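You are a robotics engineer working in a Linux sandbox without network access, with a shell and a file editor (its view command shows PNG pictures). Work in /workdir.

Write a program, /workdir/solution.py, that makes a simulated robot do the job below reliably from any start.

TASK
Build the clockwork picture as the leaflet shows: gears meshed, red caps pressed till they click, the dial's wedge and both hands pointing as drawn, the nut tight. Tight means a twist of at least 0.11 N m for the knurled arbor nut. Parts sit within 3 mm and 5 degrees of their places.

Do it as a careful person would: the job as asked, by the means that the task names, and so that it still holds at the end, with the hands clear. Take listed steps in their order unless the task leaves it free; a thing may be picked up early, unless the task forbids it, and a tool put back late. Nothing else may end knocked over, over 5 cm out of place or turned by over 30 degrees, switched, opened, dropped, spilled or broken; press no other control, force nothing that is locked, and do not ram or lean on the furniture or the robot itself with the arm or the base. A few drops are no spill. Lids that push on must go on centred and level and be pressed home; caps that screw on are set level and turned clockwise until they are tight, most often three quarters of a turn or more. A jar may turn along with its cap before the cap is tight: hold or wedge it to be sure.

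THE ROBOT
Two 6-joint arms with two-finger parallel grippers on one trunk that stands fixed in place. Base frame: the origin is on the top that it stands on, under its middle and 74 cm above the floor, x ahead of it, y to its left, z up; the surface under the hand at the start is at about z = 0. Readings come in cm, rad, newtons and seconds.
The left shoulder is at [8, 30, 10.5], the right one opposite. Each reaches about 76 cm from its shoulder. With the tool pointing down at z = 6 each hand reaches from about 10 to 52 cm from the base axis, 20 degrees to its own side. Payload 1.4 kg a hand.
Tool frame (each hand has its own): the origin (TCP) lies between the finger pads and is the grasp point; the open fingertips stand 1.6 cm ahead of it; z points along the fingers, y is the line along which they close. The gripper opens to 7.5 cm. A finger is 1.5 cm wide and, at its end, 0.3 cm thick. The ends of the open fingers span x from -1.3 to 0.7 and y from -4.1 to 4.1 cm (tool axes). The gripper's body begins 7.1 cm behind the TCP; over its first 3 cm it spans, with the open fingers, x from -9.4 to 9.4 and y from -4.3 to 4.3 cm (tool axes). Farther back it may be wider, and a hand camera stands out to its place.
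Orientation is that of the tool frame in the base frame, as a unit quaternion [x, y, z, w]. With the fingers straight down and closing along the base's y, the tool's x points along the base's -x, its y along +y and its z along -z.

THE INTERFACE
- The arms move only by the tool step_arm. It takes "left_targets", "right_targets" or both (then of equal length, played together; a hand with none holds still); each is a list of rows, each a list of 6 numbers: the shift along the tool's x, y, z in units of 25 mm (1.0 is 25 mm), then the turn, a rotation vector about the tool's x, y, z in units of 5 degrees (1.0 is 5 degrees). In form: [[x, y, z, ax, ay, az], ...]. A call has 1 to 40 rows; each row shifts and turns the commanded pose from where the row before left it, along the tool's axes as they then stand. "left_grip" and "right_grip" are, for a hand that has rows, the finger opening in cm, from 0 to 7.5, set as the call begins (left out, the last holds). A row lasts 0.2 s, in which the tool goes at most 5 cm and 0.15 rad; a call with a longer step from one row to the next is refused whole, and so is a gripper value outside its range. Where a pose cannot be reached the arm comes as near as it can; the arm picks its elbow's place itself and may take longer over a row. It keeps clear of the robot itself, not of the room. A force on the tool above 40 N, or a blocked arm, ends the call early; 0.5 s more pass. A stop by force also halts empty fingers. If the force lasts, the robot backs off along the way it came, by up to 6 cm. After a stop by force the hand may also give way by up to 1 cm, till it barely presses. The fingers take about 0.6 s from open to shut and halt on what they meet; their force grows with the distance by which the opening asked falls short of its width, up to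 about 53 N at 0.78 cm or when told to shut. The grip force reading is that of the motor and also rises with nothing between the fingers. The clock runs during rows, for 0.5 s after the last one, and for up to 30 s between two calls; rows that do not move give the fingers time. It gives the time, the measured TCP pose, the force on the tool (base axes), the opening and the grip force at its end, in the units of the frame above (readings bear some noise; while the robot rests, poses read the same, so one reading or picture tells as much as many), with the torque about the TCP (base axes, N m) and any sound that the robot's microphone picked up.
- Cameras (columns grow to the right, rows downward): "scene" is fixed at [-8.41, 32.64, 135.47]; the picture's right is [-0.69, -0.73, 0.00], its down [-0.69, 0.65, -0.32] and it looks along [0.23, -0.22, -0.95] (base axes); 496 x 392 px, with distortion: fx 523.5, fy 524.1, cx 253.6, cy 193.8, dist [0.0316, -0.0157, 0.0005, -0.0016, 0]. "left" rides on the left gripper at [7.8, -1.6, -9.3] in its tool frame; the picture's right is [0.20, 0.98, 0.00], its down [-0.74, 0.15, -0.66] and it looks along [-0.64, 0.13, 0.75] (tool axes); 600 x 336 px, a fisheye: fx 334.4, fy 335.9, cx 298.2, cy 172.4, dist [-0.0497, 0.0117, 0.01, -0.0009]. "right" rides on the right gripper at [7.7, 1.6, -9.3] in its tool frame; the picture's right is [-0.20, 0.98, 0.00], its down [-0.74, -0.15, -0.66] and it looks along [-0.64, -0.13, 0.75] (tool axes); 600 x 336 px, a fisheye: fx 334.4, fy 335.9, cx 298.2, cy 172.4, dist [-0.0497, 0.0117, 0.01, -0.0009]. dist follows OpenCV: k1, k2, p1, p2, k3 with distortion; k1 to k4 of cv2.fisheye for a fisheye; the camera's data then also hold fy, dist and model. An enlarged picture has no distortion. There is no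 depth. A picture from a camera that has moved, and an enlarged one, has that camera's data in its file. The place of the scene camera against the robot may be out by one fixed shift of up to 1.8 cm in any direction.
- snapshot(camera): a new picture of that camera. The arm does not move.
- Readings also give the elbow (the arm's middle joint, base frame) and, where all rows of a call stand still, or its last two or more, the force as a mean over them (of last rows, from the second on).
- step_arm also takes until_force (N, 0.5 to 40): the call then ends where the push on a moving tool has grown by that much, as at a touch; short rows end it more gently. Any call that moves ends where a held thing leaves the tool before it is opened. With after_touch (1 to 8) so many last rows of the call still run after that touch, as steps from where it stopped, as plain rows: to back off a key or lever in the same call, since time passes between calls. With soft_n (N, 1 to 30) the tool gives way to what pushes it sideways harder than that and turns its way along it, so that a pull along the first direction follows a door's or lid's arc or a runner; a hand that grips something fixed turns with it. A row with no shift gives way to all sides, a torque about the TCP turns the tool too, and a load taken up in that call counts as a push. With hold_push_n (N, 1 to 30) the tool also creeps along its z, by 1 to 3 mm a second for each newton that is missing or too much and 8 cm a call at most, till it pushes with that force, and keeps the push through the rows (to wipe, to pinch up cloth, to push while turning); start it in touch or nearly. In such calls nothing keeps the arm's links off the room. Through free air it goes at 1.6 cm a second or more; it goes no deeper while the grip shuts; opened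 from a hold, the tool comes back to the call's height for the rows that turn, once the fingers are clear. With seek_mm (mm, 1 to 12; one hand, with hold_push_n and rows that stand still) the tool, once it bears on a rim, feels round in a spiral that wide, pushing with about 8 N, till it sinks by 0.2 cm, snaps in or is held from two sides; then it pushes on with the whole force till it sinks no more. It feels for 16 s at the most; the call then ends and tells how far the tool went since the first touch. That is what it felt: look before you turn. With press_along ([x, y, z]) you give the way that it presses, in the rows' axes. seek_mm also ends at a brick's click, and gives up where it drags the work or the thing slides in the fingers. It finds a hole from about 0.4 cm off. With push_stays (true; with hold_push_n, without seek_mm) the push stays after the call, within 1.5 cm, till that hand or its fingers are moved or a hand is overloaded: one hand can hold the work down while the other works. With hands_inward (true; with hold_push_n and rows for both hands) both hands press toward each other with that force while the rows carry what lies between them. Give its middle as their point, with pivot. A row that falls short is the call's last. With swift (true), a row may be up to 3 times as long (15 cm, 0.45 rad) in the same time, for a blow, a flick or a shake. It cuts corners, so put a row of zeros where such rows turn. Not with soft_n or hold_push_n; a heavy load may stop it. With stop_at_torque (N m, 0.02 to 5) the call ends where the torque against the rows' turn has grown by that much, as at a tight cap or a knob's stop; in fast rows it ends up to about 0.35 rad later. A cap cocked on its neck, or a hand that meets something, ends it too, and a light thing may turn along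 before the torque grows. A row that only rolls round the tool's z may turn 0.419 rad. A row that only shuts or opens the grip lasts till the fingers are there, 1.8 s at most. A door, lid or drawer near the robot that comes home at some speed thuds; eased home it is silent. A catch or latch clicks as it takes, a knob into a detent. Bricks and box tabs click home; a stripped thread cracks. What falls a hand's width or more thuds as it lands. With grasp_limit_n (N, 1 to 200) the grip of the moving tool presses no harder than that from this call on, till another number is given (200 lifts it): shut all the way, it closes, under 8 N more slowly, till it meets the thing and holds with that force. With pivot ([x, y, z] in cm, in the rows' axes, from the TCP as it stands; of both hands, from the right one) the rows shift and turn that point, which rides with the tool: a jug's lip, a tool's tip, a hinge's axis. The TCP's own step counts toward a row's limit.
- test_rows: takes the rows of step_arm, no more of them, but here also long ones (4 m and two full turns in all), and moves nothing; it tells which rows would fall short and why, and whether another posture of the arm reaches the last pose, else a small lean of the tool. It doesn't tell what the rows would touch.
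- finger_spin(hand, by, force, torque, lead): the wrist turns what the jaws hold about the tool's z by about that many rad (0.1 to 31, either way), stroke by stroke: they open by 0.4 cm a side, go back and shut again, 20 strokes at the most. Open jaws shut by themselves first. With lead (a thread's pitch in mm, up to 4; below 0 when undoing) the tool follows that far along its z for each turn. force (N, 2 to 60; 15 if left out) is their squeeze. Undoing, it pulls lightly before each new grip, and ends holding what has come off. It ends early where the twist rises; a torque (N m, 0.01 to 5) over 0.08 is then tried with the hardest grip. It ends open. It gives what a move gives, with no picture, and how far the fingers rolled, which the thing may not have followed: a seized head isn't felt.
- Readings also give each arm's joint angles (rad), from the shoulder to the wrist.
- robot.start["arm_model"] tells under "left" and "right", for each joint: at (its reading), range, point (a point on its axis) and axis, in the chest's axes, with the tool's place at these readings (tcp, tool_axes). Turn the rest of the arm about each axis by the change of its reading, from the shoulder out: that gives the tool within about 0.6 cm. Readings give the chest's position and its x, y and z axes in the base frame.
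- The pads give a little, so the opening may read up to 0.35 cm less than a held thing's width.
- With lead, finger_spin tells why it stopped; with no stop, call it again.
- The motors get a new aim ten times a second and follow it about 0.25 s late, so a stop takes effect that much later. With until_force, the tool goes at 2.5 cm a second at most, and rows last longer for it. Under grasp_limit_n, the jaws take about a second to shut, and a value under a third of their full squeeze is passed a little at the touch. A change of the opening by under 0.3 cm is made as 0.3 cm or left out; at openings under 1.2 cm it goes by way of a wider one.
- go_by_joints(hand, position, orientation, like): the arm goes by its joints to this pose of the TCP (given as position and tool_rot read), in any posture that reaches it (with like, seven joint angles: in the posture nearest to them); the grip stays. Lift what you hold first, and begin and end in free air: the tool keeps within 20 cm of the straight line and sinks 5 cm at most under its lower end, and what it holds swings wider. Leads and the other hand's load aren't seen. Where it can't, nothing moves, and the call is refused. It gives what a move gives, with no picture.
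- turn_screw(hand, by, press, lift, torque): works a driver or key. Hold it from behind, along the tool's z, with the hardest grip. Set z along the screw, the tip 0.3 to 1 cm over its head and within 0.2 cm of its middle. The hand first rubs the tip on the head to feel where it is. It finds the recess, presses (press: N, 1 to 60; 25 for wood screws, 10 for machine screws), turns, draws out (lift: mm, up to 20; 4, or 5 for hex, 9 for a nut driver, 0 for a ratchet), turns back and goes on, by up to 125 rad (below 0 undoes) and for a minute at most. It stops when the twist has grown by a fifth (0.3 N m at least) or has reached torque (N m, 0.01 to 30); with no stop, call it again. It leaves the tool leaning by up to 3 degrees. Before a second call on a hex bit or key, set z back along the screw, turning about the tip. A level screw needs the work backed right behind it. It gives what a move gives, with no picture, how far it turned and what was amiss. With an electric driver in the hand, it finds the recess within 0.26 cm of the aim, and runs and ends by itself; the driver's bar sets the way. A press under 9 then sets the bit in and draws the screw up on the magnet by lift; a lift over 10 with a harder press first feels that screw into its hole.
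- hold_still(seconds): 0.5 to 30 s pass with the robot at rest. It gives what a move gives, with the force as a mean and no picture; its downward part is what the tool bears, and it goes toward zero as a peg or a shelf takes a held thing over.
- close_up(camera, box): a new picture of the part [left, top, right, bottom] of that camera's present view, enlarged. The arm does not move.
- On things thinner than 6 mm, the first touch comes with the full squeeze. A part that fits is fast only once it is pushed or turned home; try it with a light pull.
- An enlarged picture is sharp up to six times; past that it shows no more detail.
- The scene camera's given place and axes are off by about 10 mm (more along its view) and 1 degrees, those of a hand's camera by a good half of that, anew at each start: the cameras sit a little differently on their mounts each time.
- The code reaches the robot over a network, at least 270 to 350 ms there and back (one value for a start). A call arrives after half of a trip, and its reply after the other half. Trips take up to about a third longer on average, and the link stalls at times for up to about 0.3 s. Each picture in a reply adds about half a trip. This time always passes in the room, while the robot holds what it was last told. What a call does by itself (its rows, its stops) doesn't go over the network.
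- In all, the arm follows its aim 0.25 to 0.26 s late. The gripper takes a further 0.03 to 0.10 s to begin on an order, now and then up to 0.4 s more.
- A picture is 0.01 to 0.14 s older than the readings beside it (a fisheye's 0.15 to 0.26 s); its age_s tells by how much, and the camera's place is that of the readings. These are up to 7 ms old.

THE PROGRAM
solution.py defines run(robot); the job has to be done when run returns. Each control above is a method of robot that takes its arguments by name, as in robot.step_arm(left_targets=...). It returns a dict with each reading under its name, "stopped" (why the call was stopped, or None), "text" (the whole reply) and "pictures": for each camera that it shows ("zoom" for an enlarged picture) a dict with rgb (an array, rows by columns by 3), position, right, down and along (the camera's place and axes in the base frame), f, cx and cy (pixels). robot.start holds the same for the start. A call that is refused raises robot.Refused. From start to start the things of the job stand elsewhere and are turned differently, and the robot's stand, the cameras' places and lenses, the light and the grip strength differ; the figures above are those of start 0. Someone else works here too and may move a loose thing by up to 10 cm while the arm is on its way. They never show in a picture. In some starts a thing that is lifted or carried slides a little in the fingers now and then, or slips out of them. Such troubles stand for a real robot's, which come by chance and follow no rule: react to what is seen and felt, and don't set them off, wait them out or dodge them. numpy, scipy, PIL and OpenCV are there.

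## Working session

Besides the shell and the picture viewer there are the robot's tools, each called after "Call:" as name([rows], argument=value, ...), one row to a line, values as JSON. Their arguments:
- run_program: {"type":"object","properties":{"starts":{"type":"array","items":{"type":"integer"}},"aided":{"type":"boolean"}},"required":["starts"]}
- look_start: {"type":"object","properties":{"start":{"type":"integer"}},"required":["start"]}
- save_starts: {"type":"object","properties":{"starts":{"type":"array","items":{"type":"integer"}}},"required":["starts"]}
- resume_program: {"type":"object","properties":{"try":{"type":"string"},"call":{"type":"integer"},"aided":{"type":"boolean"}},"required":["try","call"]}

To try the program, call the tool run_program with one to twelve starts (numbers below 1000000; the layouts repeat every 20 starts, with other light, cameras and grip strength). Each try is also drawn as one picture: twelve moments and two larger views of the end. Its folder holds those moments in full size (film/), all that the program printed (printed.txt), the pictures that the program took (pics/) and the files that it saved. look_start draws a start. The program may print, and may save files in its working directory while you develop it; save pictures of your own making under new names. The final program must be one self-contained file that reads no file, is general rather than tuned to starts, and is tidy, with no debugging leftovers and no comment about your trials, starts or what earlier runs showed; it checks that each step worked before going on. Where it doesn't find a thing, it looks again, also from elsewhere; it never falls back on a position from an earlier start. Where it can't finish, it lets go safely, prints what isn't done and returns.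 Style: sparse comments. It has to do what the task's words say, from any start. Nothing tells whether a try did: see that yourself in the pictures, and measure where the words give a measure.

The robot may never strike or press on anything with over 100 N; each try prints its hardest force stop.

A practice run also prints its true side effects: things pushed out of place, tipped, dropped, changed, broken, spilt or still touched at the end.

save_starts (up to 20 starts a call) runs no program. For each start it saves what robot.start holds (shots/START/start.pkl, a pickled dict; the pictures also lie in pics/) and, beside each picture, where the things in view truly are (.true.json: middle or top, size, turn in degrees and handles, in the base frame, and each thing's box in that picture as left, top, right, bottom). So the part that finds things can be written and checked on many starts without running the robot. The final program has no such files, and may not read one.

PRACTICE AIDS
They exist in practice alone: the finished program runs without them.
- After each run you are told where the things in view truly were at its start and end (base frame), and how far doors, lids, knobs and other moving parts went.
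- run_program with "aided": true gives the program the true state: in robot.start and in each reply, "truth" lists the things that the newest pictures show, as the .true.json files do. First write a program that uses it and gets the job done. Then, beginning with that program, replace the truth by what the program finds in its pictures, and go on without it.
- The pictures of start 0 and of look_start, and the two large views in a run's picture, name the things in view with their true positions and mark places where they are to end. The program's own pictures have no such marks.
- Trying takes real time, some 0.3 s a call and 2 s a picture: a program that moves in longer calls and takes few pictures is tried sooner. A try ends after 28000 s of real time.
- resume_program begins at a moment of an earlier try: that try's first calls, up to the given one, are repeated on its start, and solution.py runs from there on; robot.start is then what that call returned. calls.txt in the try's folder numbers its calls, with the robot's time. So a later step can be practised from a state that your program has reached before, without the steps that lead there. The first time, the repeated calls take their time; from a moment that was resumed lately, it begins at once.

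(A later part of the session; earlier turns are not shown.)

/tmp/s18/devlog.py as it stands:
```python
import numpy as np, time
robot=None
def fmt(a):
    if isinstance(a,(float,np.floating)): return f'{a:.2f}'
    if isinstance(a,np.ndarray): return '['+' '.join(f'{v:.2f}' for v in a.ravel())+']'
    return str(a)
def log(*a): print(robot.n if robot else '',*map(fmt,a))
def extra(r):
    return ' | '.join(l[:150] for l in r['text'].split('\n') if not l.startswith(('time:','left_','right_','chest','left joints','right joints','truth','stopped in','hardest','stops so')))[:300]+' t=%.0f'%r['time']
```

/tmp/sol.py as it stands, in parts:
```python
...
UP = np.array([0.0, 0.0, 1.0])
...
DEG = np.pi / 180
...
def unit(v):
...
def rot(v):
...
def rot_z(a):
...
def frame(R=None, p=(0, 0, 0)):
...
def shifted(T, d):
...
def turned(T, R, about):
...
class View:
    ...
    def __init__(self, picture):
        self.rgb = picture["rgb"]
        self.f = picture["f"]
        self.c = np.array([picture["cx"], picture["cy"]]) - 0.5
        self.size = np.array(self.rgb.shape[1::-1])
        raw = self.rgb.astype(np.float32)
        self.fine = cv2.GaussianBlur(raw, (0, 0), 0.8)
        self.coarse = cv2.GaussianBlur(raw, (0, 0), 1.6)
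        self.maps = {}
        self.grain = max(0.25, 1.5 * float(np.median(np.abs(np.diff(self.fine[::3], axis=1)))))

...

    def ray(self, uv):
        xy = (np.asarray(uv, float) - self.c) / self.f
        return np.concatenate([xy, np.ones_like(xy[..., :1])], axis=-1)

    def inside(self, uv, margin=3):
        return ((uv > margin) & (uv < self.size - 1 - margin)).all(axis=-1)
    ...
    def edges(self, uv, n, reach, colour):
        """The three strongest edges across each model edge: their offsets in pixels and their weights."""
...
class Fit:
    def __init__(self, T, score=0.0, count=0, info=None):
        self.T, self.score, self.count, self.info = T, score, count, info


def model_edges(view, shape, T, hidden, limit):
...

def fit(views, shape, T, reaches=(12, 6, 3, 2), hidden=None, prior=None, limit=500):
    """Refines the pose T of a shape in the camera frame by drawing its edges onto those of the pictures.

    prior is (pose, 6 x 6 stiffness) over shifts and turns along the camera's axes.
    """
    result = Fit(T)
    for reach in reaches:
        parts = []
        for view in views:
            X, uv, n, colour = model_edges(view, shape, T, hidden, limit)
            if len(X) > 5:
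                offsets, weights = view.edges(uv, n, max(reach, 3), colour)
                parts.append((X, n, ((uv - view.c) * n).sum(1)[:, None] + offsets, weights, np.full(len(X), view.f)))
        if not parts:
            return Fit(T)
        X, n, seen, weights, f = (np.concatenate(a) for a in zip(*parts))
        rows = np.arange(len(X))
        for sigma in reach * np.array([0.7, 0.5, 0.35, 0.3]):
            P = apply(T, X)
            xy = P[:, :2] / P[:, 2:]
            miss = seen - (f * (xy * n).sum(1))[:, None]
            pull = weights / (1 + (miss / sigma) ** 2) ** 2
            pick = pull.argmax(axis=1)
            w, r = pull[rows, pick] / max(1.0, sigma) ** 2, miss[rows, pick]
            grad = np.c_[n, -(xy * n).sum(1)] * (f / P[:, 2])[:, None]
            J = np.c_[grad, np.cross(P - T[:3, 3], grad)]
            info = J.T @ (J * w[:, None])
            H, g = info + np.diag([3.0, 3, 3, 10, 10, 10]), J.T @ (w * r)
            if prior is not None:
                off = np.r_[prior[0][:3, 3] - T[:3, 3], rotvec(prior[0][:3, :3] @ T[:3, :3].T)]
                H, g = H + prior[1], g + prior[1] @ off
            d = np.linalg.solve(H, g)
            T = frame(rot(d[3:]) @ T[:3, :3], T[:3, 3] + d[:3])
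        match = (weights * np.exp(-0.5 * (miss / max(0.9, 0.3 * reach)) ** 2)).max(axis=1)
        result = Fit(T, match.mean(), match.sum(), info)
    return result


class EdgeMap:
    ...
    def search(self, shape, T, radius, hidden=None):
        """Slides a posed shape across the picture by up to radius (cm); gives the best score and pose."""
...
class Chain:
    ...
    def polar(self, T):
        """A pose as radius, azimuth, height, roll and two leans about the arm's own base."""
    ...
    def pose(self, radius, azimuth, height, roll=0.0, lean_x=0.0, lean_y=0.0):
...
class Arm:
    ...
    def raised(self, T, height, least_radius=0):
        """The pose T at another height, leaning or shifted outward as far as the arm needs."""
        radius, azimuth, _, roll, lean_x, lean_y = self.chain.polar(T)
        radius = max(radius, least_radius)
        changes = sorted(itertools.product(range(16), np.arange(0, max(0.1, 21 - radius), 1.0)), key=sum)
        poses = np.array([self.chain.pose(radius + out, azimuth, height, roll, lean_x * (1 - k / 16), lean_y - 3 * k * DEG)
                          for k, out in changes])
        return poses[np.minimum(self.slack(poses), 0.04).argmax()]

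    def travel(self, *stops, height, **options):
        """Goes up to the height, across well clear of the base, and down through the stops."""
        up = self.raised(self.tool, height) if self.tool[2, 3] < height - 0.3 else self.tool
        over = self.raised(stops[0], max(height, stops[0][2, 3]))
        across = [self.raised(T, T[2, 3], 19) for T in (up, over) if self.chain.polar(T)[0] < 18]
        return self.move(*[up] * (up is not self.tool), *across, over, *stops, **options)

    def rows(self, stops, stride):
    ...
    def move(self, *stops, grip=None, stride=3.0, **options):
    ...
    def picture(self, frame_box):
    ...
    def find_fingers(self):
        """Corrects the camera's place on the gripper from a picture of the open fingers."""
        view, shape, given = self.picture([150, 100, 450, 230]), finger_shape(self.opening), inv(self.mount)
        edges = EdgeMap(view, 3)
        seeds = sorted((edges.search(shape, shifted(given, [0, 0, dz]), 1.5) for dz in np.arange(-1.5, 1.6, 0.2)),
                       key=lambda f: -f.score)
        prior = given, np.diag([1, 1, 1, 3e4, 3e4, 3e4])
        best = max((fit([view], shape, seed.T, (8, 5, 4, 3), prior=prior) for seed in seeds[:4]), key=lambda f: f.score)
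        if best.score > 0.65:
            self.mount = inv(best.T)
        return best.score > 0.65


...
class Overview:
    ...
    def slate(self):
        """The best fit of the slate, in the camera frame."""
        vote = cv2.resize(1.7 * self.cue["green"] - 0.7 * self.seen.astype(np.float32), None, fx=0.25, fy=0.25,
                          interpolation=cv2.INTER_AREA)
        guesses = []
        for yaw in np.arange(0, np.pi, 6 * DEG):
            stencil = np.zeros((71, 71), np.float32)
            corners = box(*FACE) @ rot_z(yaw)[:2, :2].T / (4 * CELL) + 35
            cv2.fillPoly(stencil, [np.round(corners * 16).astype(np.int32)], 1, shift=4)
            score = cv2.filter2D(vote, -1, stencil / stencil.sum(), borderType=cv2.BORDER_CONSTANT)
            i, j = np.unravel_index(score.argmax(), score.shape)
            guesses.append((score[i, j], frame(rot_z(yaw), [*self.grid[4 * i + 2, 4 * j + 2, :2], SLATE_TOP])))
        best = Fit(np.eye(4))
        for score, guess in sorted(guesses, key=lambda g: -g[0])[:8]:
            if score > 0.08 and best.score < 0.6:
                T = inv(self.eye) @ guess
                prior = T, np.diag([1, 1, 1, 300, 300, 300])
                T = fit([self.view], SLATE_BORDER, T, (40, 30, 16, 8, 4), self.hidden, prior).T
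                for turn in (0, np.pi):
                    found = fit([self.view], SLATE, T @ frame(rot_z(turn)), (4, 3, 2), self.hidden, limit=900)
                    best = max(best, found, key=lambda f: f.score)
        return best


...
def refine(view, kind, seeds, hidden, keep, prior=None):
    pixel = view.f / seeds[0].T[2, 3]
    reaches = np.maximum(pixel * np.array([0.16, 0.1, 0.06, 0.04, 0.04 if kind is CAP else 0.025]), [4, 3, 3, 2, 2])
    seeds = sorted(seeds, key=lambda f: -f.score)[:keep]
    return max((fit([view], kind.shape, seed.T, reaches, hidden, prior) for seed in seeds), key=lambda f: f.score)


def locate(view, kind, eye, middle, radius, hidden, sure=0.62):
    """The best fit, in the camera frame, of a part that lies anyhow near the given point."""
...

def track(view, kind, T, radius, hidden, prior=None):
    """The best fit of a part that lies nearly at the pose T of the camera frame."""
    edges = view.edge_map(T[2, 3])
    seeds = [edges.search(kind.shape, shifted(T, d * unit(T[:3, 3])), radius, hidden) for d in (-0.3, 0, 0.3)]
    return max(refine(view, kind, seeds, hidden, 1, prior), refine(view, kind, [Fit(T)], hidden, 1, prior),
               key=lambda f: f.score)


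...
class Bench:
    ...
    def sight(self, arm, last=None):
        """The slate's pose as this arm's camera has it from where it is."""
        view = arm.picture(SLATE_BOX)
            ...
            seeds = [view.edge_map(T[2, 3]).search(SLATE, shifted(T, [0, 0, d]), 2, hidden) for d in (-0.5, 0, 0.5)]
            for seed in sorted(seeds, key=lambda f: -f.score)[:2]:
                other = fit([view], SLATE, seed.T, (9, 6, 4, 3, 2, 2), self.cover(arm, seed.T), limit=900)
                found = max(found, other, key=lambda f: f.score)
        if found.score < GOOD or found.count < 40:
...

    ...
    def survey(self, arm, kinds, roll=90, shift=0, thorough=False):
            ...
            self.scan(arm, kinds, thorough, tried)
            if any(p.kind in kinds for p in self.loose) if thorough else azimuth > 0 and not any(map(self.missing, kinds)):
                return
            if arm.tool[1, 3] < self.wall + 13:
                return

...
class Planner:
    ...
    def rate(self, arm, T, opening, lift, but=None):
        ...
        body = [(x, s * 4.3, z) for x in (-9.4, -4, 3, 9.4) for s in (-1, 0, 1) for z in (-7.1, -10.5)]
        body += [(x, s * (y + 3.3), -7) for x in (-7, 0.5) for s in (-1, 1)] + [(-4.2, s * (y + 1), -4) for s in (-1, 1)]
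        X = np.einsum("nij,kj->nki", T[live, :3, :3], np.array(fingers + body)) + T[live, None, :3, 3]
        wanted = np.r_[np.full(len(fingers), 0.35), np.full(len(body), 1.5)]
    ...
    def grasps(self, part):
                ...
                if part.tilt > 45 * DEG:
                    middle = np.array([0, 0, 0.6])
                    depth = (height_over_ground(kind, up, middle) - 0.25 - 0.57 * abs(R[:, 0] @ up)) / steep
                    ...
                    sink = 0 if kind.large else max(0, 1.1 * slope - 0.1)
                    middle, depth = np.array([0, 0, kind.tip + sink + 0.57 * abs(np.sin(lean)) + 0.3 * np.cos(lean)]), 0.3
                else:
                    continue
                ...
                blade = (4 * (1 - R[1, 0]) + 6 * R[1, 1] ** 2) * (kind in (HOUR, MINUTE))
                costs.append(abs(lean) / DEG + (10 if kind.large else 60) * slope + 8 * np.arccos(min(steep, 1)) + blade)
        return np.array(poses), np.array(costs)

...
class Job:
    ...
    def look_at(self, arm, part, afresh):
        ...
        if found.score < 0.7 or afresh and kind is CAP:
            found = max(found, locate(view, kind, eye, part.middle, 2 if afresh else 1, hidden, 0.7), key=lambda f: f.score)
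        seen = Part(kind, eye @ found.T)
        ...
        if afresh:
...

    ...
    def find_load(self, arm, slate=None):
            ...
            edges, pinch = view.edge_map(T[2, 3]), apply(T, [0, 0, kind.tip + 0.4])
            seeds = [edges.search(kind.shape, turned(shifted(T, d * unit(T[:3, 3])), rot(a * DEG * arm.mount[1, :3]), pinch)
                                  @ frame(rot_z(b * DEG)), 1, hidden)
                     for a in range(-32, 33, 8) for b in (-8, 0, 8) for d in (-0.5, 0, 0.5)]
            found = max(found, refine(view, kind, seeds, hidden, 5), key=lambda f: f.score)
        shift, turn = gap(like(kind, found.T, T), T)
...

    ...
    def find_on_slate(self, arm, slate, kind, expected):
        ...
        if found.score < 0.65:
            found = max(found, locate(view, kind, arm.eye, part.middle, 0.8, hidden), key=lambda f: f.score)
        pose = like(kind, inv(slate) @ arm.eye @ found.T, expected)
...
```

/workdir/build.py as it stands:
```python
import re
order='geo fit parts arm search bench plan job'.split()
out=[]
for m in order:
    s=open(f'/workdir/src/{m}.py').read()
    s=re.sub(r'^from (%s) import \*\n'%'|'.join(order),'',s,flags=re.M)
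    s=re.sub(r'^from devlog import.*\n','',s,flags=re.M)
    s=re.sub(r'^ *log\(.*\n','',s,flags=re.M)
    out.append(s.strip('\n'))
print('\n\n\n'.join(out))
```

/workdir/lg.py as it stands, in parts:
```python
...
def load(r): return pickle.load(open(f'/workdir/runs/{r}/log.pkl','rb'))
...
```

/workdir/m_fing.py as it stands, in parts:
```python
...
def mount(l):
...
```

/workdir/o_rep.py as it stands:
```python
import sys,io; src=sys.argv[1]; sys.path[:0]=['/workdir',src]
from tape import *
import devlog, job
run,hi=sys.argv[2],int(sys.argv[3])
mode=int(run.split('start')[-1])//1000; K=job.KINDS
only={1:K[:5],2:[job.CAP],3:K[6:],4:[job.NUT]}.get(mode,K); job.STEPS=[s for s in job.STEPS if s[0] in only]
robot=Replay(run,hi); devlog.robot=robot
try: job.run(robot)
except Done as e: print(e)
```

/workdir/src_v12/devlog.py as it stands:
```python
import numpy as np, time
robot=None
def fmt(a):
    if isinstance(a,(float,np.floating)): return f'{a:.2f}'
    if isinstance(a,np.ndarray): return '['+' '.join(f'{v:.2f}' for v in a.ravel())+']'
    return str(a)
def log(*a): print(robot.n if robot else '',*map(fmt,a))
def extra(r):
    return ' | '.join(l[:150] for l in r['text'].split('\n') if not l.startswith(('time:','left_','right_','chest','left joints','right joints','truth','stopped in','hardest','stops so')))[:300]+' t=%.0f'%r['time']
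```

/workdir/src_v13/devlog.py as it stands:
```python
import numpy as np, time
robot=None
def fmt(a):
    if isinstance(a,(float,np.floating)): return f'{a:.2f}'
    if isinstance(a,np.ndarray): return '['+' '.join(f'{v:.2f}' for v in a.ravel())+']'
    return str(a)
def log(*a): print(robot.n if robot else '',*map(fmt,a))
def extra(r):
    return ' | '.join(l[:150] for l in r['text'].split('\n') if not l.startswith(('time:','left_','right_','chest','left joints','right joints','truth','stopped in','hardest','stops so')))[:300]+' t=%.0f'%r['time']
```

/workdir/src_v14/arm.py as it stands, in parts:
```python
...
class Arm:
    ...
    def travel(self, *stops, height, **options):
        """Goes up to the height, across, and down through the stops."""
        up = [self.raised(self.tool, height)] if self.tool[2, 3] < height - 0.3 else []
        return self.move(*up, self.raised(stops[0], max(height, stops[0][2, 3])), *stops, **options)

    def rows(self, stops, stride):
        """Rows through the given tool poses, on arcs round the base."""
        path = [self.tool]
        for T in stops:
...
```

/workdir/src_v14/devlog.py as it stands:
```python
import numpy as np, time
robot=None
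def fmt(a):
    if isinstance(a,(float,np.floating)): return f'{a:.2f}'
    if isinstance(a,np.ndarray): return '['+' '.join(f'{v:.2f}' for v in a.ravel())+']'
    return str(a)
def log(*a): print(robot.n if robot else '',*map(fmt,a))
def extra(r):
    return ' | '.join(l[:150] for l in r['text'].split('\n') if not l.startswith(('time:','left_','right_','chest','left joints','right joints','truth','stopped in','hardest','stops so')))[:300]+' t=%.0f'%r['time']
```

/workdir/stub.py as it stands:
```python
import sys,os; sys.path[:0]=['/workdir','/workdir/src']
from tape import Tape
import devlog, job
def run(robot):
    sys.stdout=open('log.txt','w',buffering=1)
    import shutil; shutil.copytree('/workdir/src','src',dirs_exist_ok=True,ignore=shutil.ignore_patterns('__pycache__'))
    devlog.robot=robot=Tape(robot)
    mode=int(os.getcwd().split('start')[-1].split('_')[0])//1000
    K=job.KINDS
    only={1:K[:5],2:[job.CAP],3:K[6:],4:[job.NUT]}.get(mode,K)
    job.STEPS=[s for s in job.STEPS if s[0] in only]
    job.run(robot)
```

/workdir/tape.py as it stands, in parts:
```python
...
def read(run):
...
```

```bash
cd /workdir && grep -n "\.ray(\|\.info\|fit(\[" src/*.py | cut -c1-140; ls v | head -50; python - <<'EOF'
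import json,cv2,numpy as np
ims=[]
for s in range(20):
    for c in ('scene',):
        T=json.load(open(f'/workdir/shots/{s}/pics/000_{c}.true.json'))
        if s==0: print(T.keys())
        for t in T['things']:
            if 'leaf' in t['name']: print(s,c,t)
EOF
```

```text
src/arm.py:219:        best = max((fit([view], shape, seed.T, (8, 5, 4, 3), prior=prior) for seed in seeds[:4]), key=lambda f: f.score)
src/bench.py:85:        found = fit([view], SLATE, T, (5, 3, 2, 2), hidden, limit=900)
src/bench.py:89:                other = fit([view], SLATE, seed.T, (9, 6, 4, 3, 2, 2), self.cover(arm, seed.T), limit=900)
src/fit.py:178:        self.T, self.score, self.count, self.info = T, score, count, info
src/search.py:95:                T = fit([self.view], SLATE_BORDER, T, (40, 30, 16, 8, 4), self.hidden, prior).T
src/search.py:97:                    found = fit([self.view], SLATE, T @ frame(rot_z(turn)), (4, 3, 2), self.hidden, limit=900)
src/search.py:130:    return max((fit([view], kind.shape, seed.T, reaches, hidden, prior) for seed in seeds), key=lambda f: f.score)
a.png
b.png
track.png
dict_keys(['time_s', 'things'])
3 scene {'name': 'clockwork leaflet', 'centre': [49.7, 16.3, 13.3], 'size': [42.0, 19.3, 26.5], 'yaw': -87.0, 'tilt': 0, 'foot_top_z': [0.0, 26.5], 'box': [205, -6, 416, 161]}
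6 scene {'name': 'clockwork leaflet', 'centre': [48.6, -7.1, 13.3], 'size': [42.0, 19.3, 26.5], 'yaw': -91.0, 'tilt': 0, 'foot_top_z': [0.0, 26.5], 'box': [153, 93, 289, 218]}
```

```bash
cd /workdir && cat > solution.py <<'EOF'
import numpy as np,cv2
def run(robot):
    P=robot.start['pictures']['scene']
    rgb=P['rgb'].astype(float)
    sl=[t for t in robot.start['truth'] if 'slate' in t['name']][0]['centre']
    X=np.array([sl[0]+17,sl[1]*0.8-2,5])-np.array(P['position'])
    u=P['f']*X@np.array(P['right'])/(X@np.array(P['along']))+P['cx']; v=P['f']*X@np.array(P['down'])/(X@np.array(P['along']))+P['cy']
    r=robot.close_up(camera='scene',box=[float(max(0,u-70)),float(max(0,v-70)),float(u+70),float(v+70)])
    cv2.imwrite('leaf.png',r['pictures']['zoom']['rgb'][...,::-1])
EOF
```

```text
(no output)
```

Call:
run_program(starts=[7002,7005,7008,7013], aided=true)

```text
start 7002: the program ran to its end; ended at 0 s after 1 calls; force stops 0; side effects: none; picture: runs/019_start7002/film.png
truly, at the start (base frame, cm): painted slate with axles middle [31.5, -0.6, 2.6], turned 169.0 degrees; brass gear wheel middle [38.8, 32.0, 1.4], turned -90.0 degrees; silver gear wheel middle [19.3, 33.0, 0.8], turned 147.0 degrees; copper gear wheel middle [30.7, 15.3, 1.4], turned 177.0 degrees; black gear wheel middle [24.2, 15.9, 1.2], turned 93.0 degrees; blue gear wheel middle [27.4, 33.3, 1.4], turned 95.0 degrees; clock dial middle [38.4, -22.1, 1.0], turned 177.0 degrees; black hour hand middle [41.3, -35.8, 1.1], turned 179.0 degrees; blue minute hand middle [26.0, -39.6, 1.1], turned 160.0 degrees; red axle cap middle [44.4, -44.5, 0.7], turned -54.0 degrees; red axle cap middle [21.6, -24.5, 0.7], turned 29.0 degrees; red axle cap middle [30.2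, -40.4, 1.3], turned 31.0 degrees; red axle cap middle [32.0, -34.7, 1.3], turned 40.0 degrees; red axle cap middle [27.7, -33.8, 1.3], turned 15.0 degrees; knurled arbor nut middle [35.9, -48.3, 1.0], turned -175.0 degrees; gear wheel board middle [34.5, 24.5, 0.3], turned -90.0 degrees
truly, at the end (base frame, cm): painted slate with axles middle [31.5, -0.6, 2.6], turned 169.0 degrees; brass gear wheel middle [38.8, 32.0, 1.4], turned -90.0 degrees; silver gear wheel middle [19.3, 33.0, 0.8], turned 147.0 degrees; copper gear wheel middle [30.7, 15.3, 1.4], turned 177.0 degrees; black gear wheel middle [24.2, 15.9, 1.2], turned 93.0 degrees; blue gear wheel middle [27.4, 33.3, 1.4], turned 95.0 degrees; clock dial middle [38.4, -22.1, 1.0], turned 177.0 degrees; black hour hand middle [41.3, -35.8, 1.1], turned 179.0 degrees; blue minute hand middle [26.0, -39.6, 1.1], turned 160.0 degrees; red axle cap middle [44.4, -44.5, 0.7], turned -54.0 degrees; red axle cap middle [21.6, -24.5, 0.7], turned 29.0 degrees; red axle cap middle [30.2, -40.4, 1.3], turned 31.0 degrees; red axle cap middle [32.0, -34.7, 1.3], turned 40.0 degrees; red axle cap middle [27.7, -33.8, 1.3], turned 15.0 degrees; knurled arbor nut middle [35.9, -48.3, 1.0], turned -175.0 degrees; gear wheel board middle [34.5, 24.5, 0.3], turned -90.0 degrees

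start 7005: the program ran to its end; ended at 1 s after 1 calls; force stops 0; side effects: none; picture: runs/019_start7005/film.png
truly, at the start (base frame, cm): painted slate with axles middle [26.6, 0.8, 2.6], turned -173.0 degrees; brass gear wheel middle [45.5, 41.6, 1.2], turned -142.0 degrees; silver gear wheel middle [21.4, 38.2, 0.8], turned 74.0 degrees; copper gear wheel middle [31.4, 21.6, 1.3], turned 15.0 degrees; black gear wheel middle [36.1, 47.7, 1.2], turned -34.0 degrees; blue gear wheel middle [29.5, 34.0, 1.4], turned -178.0 degrees; clock dial middle [35.9, -16.1, 1.1], turned 59.0 degrees; black hour hand middle [28.7, -28.6, 1.1], turned 165.0 degrees; blue minute hand middle [39.7, -24.3, 1.1], turned 49.0 degrees; red axle cap middle [24.3, -16.1, 1.0], turned -141.0 degrees; red axle cap middle [44.8, -24.3, 0.7], turned -106.0 degrees; red axle cap middle [40.2, -35.3, 1.3], turned 55.0 degrees; red axle cap middle [45.2, -14.4, 0.7], turned -97.0 degrees; red axle cap middle [36.7, -40.8, 0.8], turned -13.0 degrees; knurled arbor nut middle [33.0, -32.9, 1.2], turned -144.0 degrees; clock parts board middle [34.5, -24.5, 0.3], turned -90.0 degrees
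truly, at the end (base frame, cm): painted slate with axles middle [26.6, 0.8, 2.6], turned -173.0 degrees; brass gear wheel middle [45.5, 41.6, 1.2], turned -142.0 degrees; silver gear wheel middle [21.4, 38.2, 0.8], turned 74.0 degrees; copper gear wheel middle [31.4, 21.6, 1.3], turned 15.0 degrees; black gear wheel middle [36.1, 47.7, 1.2], turned -34.0 degrees; blue gear wheel middle [29.5, 34.0, 1.4], turned -178.0 degrees; clock dial middle [35.9, -16.1, 1.1], turned 59.0 degrees; black hour hand middle [28.7, -28.6, 1.1], turned 165.0 degrees; blue minute hand middle [39.7, -24.3, 1.1], turned 49.0 degrees; red axle cap middle [24.3, -16.1, 1.0], turned -141.0 degrees; red axle cap middle [44.8, -24.3, 0.7], turned -106.0 degrees; red axle cap middle [40.2, -35.3, 1.3], turned 55.0 degrees; red axle cap middle [45.2, -14.4, 0.7], turned -97.0 degrees; red axle cap middle [36.7, -40.8, 0.8], turned -13.0 degrees; knurled arbor nut middle [33.0, -32.9, 1.2], turned -144.0 degrees; clock parts board middle [34.5, -24.5, 0.3], turned -90.0 degrees

start 7008: the program ran to its end; ended at 1 s after 1 calls; force stops 0; side effects: none; picture: runs/019_start7008/film.png
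truly, at the start (base frame, cm): painted slate with axles middle [34.5, 5.0, 2.6], turned -90.0 degrees; brass gear wheel middle [43.2, 42.0, 1.4], turned 177.0 degrees; silver gear wheel middle [26.3, 35.5, 1.4], turned -19.0 degrees; copper gear wheel middle [42.7, 24.8, 1.4], turned 148.0 degrees; black gear wheel middle [23.8, 29.0, 1.1], turned -124.0 degrees; blue gear wheel middle [24.1, 43.0, 1.2], turned 121.0 degrees; clock dial middle [42.7, -24.4, 1.1], turned -58.0 degrees; black hour hand middle [27.9, -16.5, 1.1], turned 4.0 degrees; blue minute hand middle [35.5, -30.2, 1.1], turned -166.0 degrees; red axle cap middle [45.3, -11.0, 0.7], turned 158.0 degrees; red axle cap middle [36.6, -36.8, 1.3], turned 4.0 degrees; red axle cap middle [30.0, -31.6, 1.3], turned 82.0 degrees; red axle cap middle [31.7, -21.2, 1.3], turned -152.0 degrees; red axle cap middle [35.2, -16.1, 1.3], turned -68.0 degrees; knurled arbor nut middle [28.0, -38.3, 1.2], turned -117.0 degrees; gear wheel board middle [34.5, 34.5, 0.3], turned -90.0 degrees
truly, at the end (base frame, cm): painted slate with axles middle [34.5, 5.0, 2.6], turned -90.0 degrees; brass gear wheel middle [43.2, 42.0, 1.4], turned 177.0 degrees; silver gear wheel middle [26.3, 35.5, 1.4], turned -19.0 degrees; copper gear wheel middle [42.7, 24.8, 1.4], turned 148.0 degrees; black gear wheel middle [23.8, 29.0, 1.1], turned -124.0 degrees; blue gear wheel middle [24.1, 43.0, 1.2], turned 121.0 degrees; clock dial middle [42.7, -24.4, 1.1], turned -58.0 degrees; black hour hand middle [27.9, -16.5, 1.1], turned 4.0 degrees; blue minute hand middle [35.5, -30.2, 1.1], turned -166.0 degrees; red axle cap middle [45.3, -11.0, 0.7], turned 158.0 degrees; red axle cap middle [36.6, -36.8, 1.3], turned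 4.0 degrees; red axle cap middle [30.0, -31.6, 1.3], turned 82.0 degrees; red axle cap middle [31.7, -21.2, 1.3], turned -152.0 degrees; red axle cap middle [35.2, -16.1, 1.3], turned -68.0 degrees; knurled arbor nut middle [28.0, -38.3, 1.2], turned -117.0 degrees; gear wheel board middle [34.5, 34.5, 0.3], turned -90.0 degrees

start 7013: the program ran to its end; ended at 1 s after 1 calls; force stops 0; side effects: none; picture: runs/019_start7013/film.png
truly, at the start (base frame, cm): painted slate with axles middle [32.2, 1.7, 2.6], turned -17.0 degrees; brass gear wheel middle [40.4, 45.5, 1.4], turned -3.0 degrees; silver gear wheel middle [30.8, 43.2, 1.4], turned 180.0 degrees; copper gear wheel middle [26.3, 32.9, 1.4], turned -102.0 degrees; black gear wheel middle [39.4, 33.5, 1.4], turned 100.0 degrees; blue gear wheel middle [22.3, 41.2, 0.8], turned 164.0 degrees; clock dial middle [28.3, -22.6, 1.1], turned -87.0 degrees; black hour hand middle [33.0, -35.1, 1.1], turned 141.0 degrees; blue minute hand middle [37.2, -17.2, 1.1], turned -150.0 degrees; red axle cap middle [23.9, -31.5, 0.7], turned 6.0 degrees; red axle cap middle [34.1, -23.9, 1.3], turned 42.0 degrees; red axle cap middle [45.2, -23.3, 0.7], turned 65.0 degrees; red axle cap middle [39.6, -34.7, 1.3], turned 12.0 degrees; red axle cap middle [25.0, -36.5, 1.3], turned 11.0 degrees; knurled arbor nut middle [30.3, -15.3, 1.2], turned -109.0 degrees; gear wheel board middle [34.5, 34.5, 0.3], turned -90.0 degrees
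truly, at the end (base frame, cm): painted slate with axles middle [32.2, 1.7, 2.6], turned -17.0 degrees; brass gear wheel middle [40.4, 45.5, 1.4], turned -3.0 degrees; silver gear wheel middle [30.8, 43.2, 1.4], turned 180.0 degrees; copper gear wheel middle [26.3, 32.9, 1.4], turned -102.0 degrees; black gear wheel middle [39.4, 33.5, 1.4], turned 100.0 degrees; blue gear wheel middle [22.3, 41.2, 0.8], turned 164.0 degrees; clock dial middle [28.3, -22.6, 1.1], turned -87.0 degrees; black hour hand middle [33.0, -35.1, 1.1], turned 141.0 degrees; blue minute hand middle [37.2, -17.2, 1.1], turned -150.0 degrees; red axle cap middle [23.9, -31.5, 0.7], turned 6.0 degrees; red axle cap middle [34.1, -23.9, 1.3], turned 42.0 degrees; red axle cap middle [45.2, -23.3, 0.7], turned 65.0 degrees; red axle cap middle [39.6, -34.7, 1.3], turned 12.0 degrees; red axle cap middle [25.0, -36.5, 1.3], turned 11.0 degrees; knurled arbor nut middle [30.3, -15.3, 1.2], turned -109.0 degrees; gear wheel board middle [34.5, 34.5, 0.3], turned -90.0 degrees
```

```bash
cd /workdir && cp stub.py solution.py && python - <<'EOF'
import cv2,glob,numpy as np
ims=[cv2.resize(cv2.imread(f),(700,700)) for f in sorted(glob.glob('runs/019*/leaf.png'))]
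M=cv2.getRotationMatrix2D((350,350),46,1)
ims=[cv2.warpAffine(i,M,(700,700)) for i in ims]
cv2.imwrite('v/leaf.png',np.vstack([np.hstack(ims[:2]),np.hstack(ims[2:])]))
EOF
```

```text
(no output)
```

View /workdir/v/leaf.png

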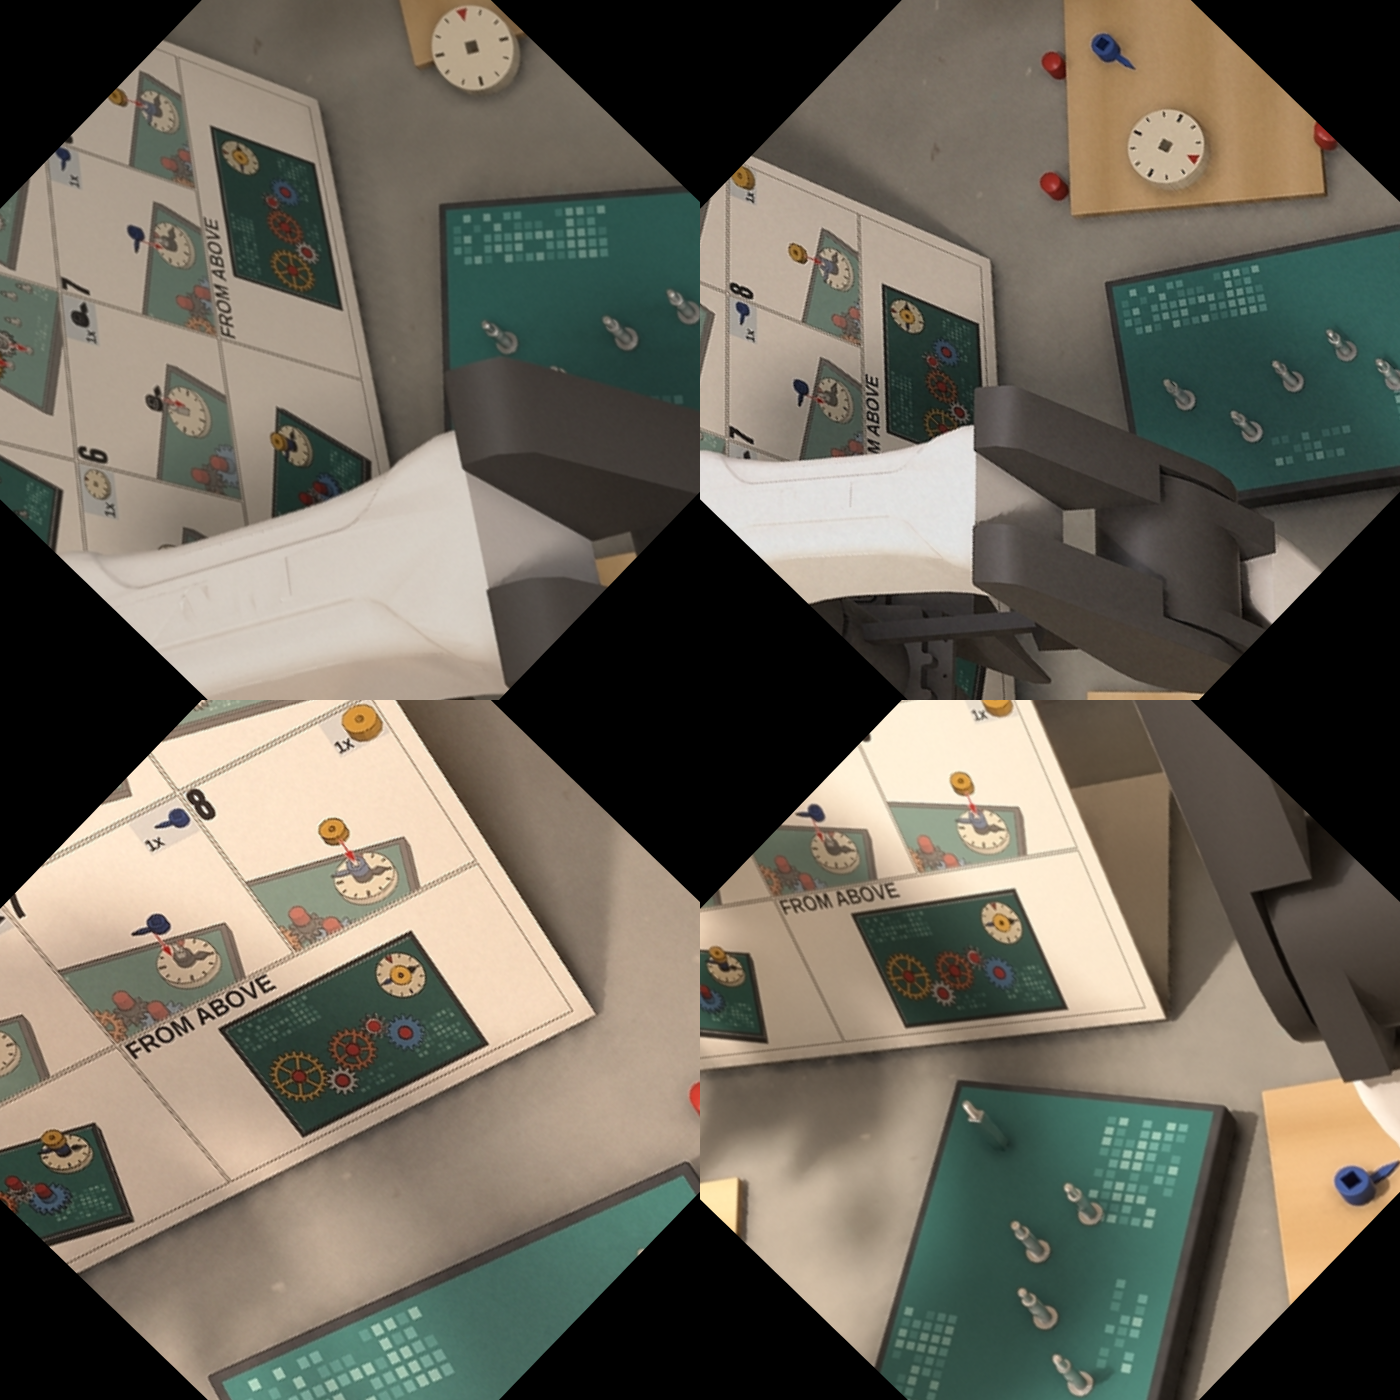

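```bash
cd /workdir && python - <<'EOF'
import re
def sub(p,*pairs):
    s=open(p).read()
    for a,b in pairs:
        assert a in s,(p,a)
        s=s.replace(a,b)
    open(p,'w').write(s)
sub('src/fit.py',
('''    def ray(self, uv):
        xy = (np.asarray(uv, float) - self.c) / self.f
        return np.concatenate([xy, np.ones_like(xy[..., :1])], axis=-1)

''',''),
('''    def __init__(self, T, score=0.0, count=0, info=None):
        self.T, self.score, self.count, self.info = T, score, count, info
''','''    """A pose in the camera frame, with the share and the number of its edge points that the picture bears out."""

    def __init__(self, T, score=0.0, count=0):
        self.T, self.score, self.count = T, score, count


def best_of(*fits):
    return max(fits, key=lambda f: f.score)


def leading(fits, n):
    return sorted(fits, key=lambda f: -f.score)[:n]
'''),
('def fit(views, shape','def fit(view, shape'),
('onto those of the pictures.','onto those of the picture.'),
('''        parts = []
        for view in views:
            X, uv, n, colour = model_edges(view, shape, T, hidden, limit)
            if len(X) > 5:
                offsets, weights = view.edges(uv, n, max(reach, 3), colour)
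                parts.append((X, n, ((uv - view.c) * n).sum(1)[:, None] + offsets, weights, np.full(len(X), view.f)))
        if not parts:
            return Fit(T)
        X, n, seen, weights, f = (np.concatenate(a) for a in zip(*parts))
        rows = np.arange(len(X))
''','''        X, uv, n, colour = model_edges(view, shape, T, hidden, limit)
        if len(X) <= 5:
            return Fit(T)
        offsets, weights = view.edges(uv, n, max(reach, 3), colour)
        seen, rows = ((uv - view.c) * n).sum(1)[:, None] + offsets, np.arange(len(X))
'''),
('(f * (xy * n)','(view.f * (xy * n)'),('* (f / P[:, 2])','* (view.f / P[:, 2])'),
('''            info = J.T @ (J * w[:, None])
            H, g = info + np.diag''','''            H, g = J.T @ (J * w[:, None]) + np.diag'''),
('match.sum(), info)','match.sum())'),
('self.rgb = picture["rgb"]\n        self.f = picture["f"]','self.rgb, self.f = picture["rgb"], picture["f"]'),
)
for p in ('arm','bench','search'):
    s=open(f'src/{p}.py').read(); s=s.replace('fit([view]','fit(view').replace('fit([self.view]','fit(self.view'); open(f'src/{p}.py','w').write(s)
sub('src/arm.py',
('''        seeds = sorted((edges.search(shape, shifted(given, [0, 0, dz]), 1.5) for dz in np.arange(-1.5, 1.6, 0.2)),
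                       key=lambda f: -f.score)
''','''        seeds = [edges.search(shape, shifted(given, [0, 0, dz]), 1.5) for dz in np.arange(-1.5, 1.6, 0.2)]
'''),
('max((fit(view, shape, seed.T, (8, 5, 4, 3), prior=prior) for seed in seeds[:4]), key=lambda f: f.score)','best_of(*(fit(view, shape, seed.T, (8, 5, 4, 3), prior=prior) for seed in leading(seeds, 4)))'),
('''        poses = np.array([self.chain.pose(radius + out, azimuth, height, roll, lean_x * (1 - k / 16), lean_y - 3 * k * DEG)
                          for k, out in changes])''','''        poses = np.array([self.chain.pose(radius + out, azimuth, height, roll, lean_x * (1 - k / 16),
                                          lean_y - 3 * k * DEG) for k, out in changes])'''),
('''        up = self.raised(self.tool, height) if self.tool[2, 3] < height - 0.3 else self.tool
        over = self.raised(stops[0], max(height, stops[0][2, 3]))
        across = [self.raised(T, T[2, 3], 19) for T in (up, over) if self.chain.polar(T)[0] < 18]
        return self.move(*[up] * (up is not self.tool), *across, over, *stops, **options)
''','''        up = [self.raised(self.tool, height)] if self.tool[2, 3] < height - 0.3 else []
        over = self.raised(stops[0], max(height, stops[0][2, 3]))
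        ends = up[0] if up else self.tool, over
        across = [self.raised(T, T[2, 3], 19) for T in ends if self.chain.polar(T)[0] < 18]
        return self.move(*up, *across, over, *stops, **options)
'''))
sub('src/search.py',
('best = max(best, found, key=lambda f: f.score)','best = best_of(best, found)'),
('''    seeds = sorted(seeds, key=lambda f: -f.score)[:keep]
    return max((fit(view, kind.shape, seed.T, reaches, hidden, prior) for seed in seeds), key=lambda f: f.score)''','''    return best_of(*(fit(view, kind.shape, seed.T, reaches, hidden, prior) for seed in leading(seeds, keep)))'''),
('def track(view, kind, T, radius, hidden, prior=None):','def track(view, kind, T, radius, hidden):'),
('''    return max(refine(view, kind, seeds, hidden, 1, prior), refine(view, kind, [Fit(T)], hidden, 1, prior),
               key=lambda f: f.score)''','''    return best_of(refine(view, kind, seeds, hidden, 1), refine(view, kind, [Fit(T)], hidden, 1))'''))
sub('src/bench.py',
('sorted(seeds, key=lambda f: -f.score)[:2]','leading(seeds, 2)'),
('max(found, other, key=lambda f: f.score)','best_of(found, other)'),
('''            if any(p.kind in kinds for p in self.loose) if thorough else azimuth > 0 and not any(map(self.missing, kinds)):
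                return
            if arm.tool[1, 3] < self.wall + 13:
                return''','''            some, every = any(p.kind in kinds for p in self.loose), not any(map(self.missing, kinds))
            if (some if thorough else every and azimuth > 0) or arm.tool[1, 3] < self.wall + 13:
                return'''))
sub('src/plan.py',
('''        body += [(x, s * (y + 3.3), -7) for x in (-7, 0.5) for s in (-1, 1)] + [(-4.2, s * (y + 1), -4) for s in (-1, 1)]
''','''        body += [(x, s * (y + out), z) for x, out, z in ((-7, 3.3, -7), (0.5, 3.3, -7), (-4.2, 1, -4)) for s in (-1, 1)]
'''),
('''                    middle, depth = np.array([0, 0, kind.tip + sink + 0.57 * abs(np.sin(lean)) + 0.3 * np.cos(lean)]), 0.3
''','''                    middle, depth = UP * (kind.tip + sink + 0.57 * abs(np.sin(lean)) + 0.3 * np.cos(lean)), 0.3
'''),
('middle = np.array([0, 0, 0.6])','middle = UP * 0.6'),
('''                costs.append(abs(lean) / DEG + (10 if kind.large else 60) * slope + 8 * np.arccos(min(steep, 1)) + blade)
''','''                askew = (10 if kind.large else 60) * slope + 8 * np.arccos(min(steep, 1))
                costs.append(abs(lean) / DEG + askew + blade)
'''))
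sub('src/job.py',
('max(found, locate(view, kind, eye, part.middle, 2 if afresh else 1, hidden, 0.7), key=lambda f: f.score)','best_of(found, locate(view, kind, eye, part.middle, 2 if afresh else 1, hidden, 0.7))'),
('max(found, refine(view, kind, seeds, hidden, 5), key=lambda f: f.score)','best_of(found, refine(view, kind, seeds, hidden, 5))'),
('max(found, locate(view, kind, arm.eye, part.middle, 0.8, hidden), key=lambda f: f.score)','best_of(found, locate(view, kind, arm.eye, part.middle, 0.8, hidden))'),
('''            seeds = [edges.search(kind.shape, turned(shifted(T, d * unit(T[:3, 3])), rot(a * DEG * arm.mount[1, :3]), pinch)
                                  @ frame(rot_z(b * DEG)), 1, hidden)
                     for a in range(-32, 33, 8) for b in (-8, 0, 8) for d in (-0.5, 0, 0.5)]
''','''            swung = [turned(shifted(T, d * unit(T[:3, 3])), rot(a * DEG * arm.mount[1, :3]), pinch)
                     for a in range(-32, 33, 8) for d in (-0.5, 0, 0.5)]
            seeds = [edges.search(kind.shape, S @ frame(rot_z(b * DEG)), 1, hidden) for S in swung for b in (-8, 0, 8)]
'''))
EOF
python build.py > /tmp/sol.py; awk 'length>120{print NR": "length}' /tmp/sol.py; python lint.py /tmp/sol.py; head -20 /tmp/sol.py; wc /tmp/sol.py; python o_plan2.py | tail -2;  OMP_NUM_THREADS=1 python o_rep.py /workdir/src 018_start3006 40 | tail -3 | cut -c1-200
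```

```text
unused def run
import contextlib
import itertools
import weakref

import cv2
import numpy as np
from scipy.spatial import ConvexHull
from scipy.spatial.transform import Rotation

UP = np.array([0.0, 0.0, 1.0])
DOWN = np.diag([-1.0, 1.0, -1.0])
DEG = np.pi / 180
norm = np.linalg.norm


def unit(v):
    return v / (norm(v, axis=-1, keepdims=True) + 1e-12)


def wrap(a, period=2 * np.pi):
 1785 11240 88006 /tmp/sol.py
18 14 ['cap r14.9 tilt0 r direct0 roll-62 lean[0. 0.] clr3.2', 'cap r13.1 tilt0 r direct0 roll-71 lean[-9.5  3.2] clr1.4']
19 13 []
32 scan brass gear [33.02 47.83 1.02] 0.68 338.08 [32.91 47.80 0.23] 8.37
33    step left 16 [33.36 36.28 14.03] F [-0.52 0.15 -0.39] 0.00   t=76
diverged at 34: step_arm vs close_up
```

```bash
cd /workdir && python - <<'EOF'
s=open('build.py').read()
s=s.replace("print('\\n\\n\\n'.join(out))",'''DOC=\'\'\'"""Builds the clockwork picture.

The hand cameras find the slate and the parts by fitting their edges. Each part is picked up, measured again in the
fingers, lined up over its post and lowered by feel, and it counts as fitted once that is seen, heard or felt.
"""
\'\'\'
print(DOC+'\\n\\n\\n'.join(out))''')
open('build.py','w').write(s)
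EOF
python build.py > solution.py && head -8 solution.py && python -c "import solution" && cp -r src src_v15 && cp solution.py sol_v15.py
```

```text
"""Builds the clockwork picture.

The hand cameras find the slate and the parts by fitting their edges. Each part is picked up, measured again in the
fingers, lined up over its post and lowered by feel, and it counts as fitted once that is seen, heard or felt.
"""
import contextlib
import itertools
import weakref
```

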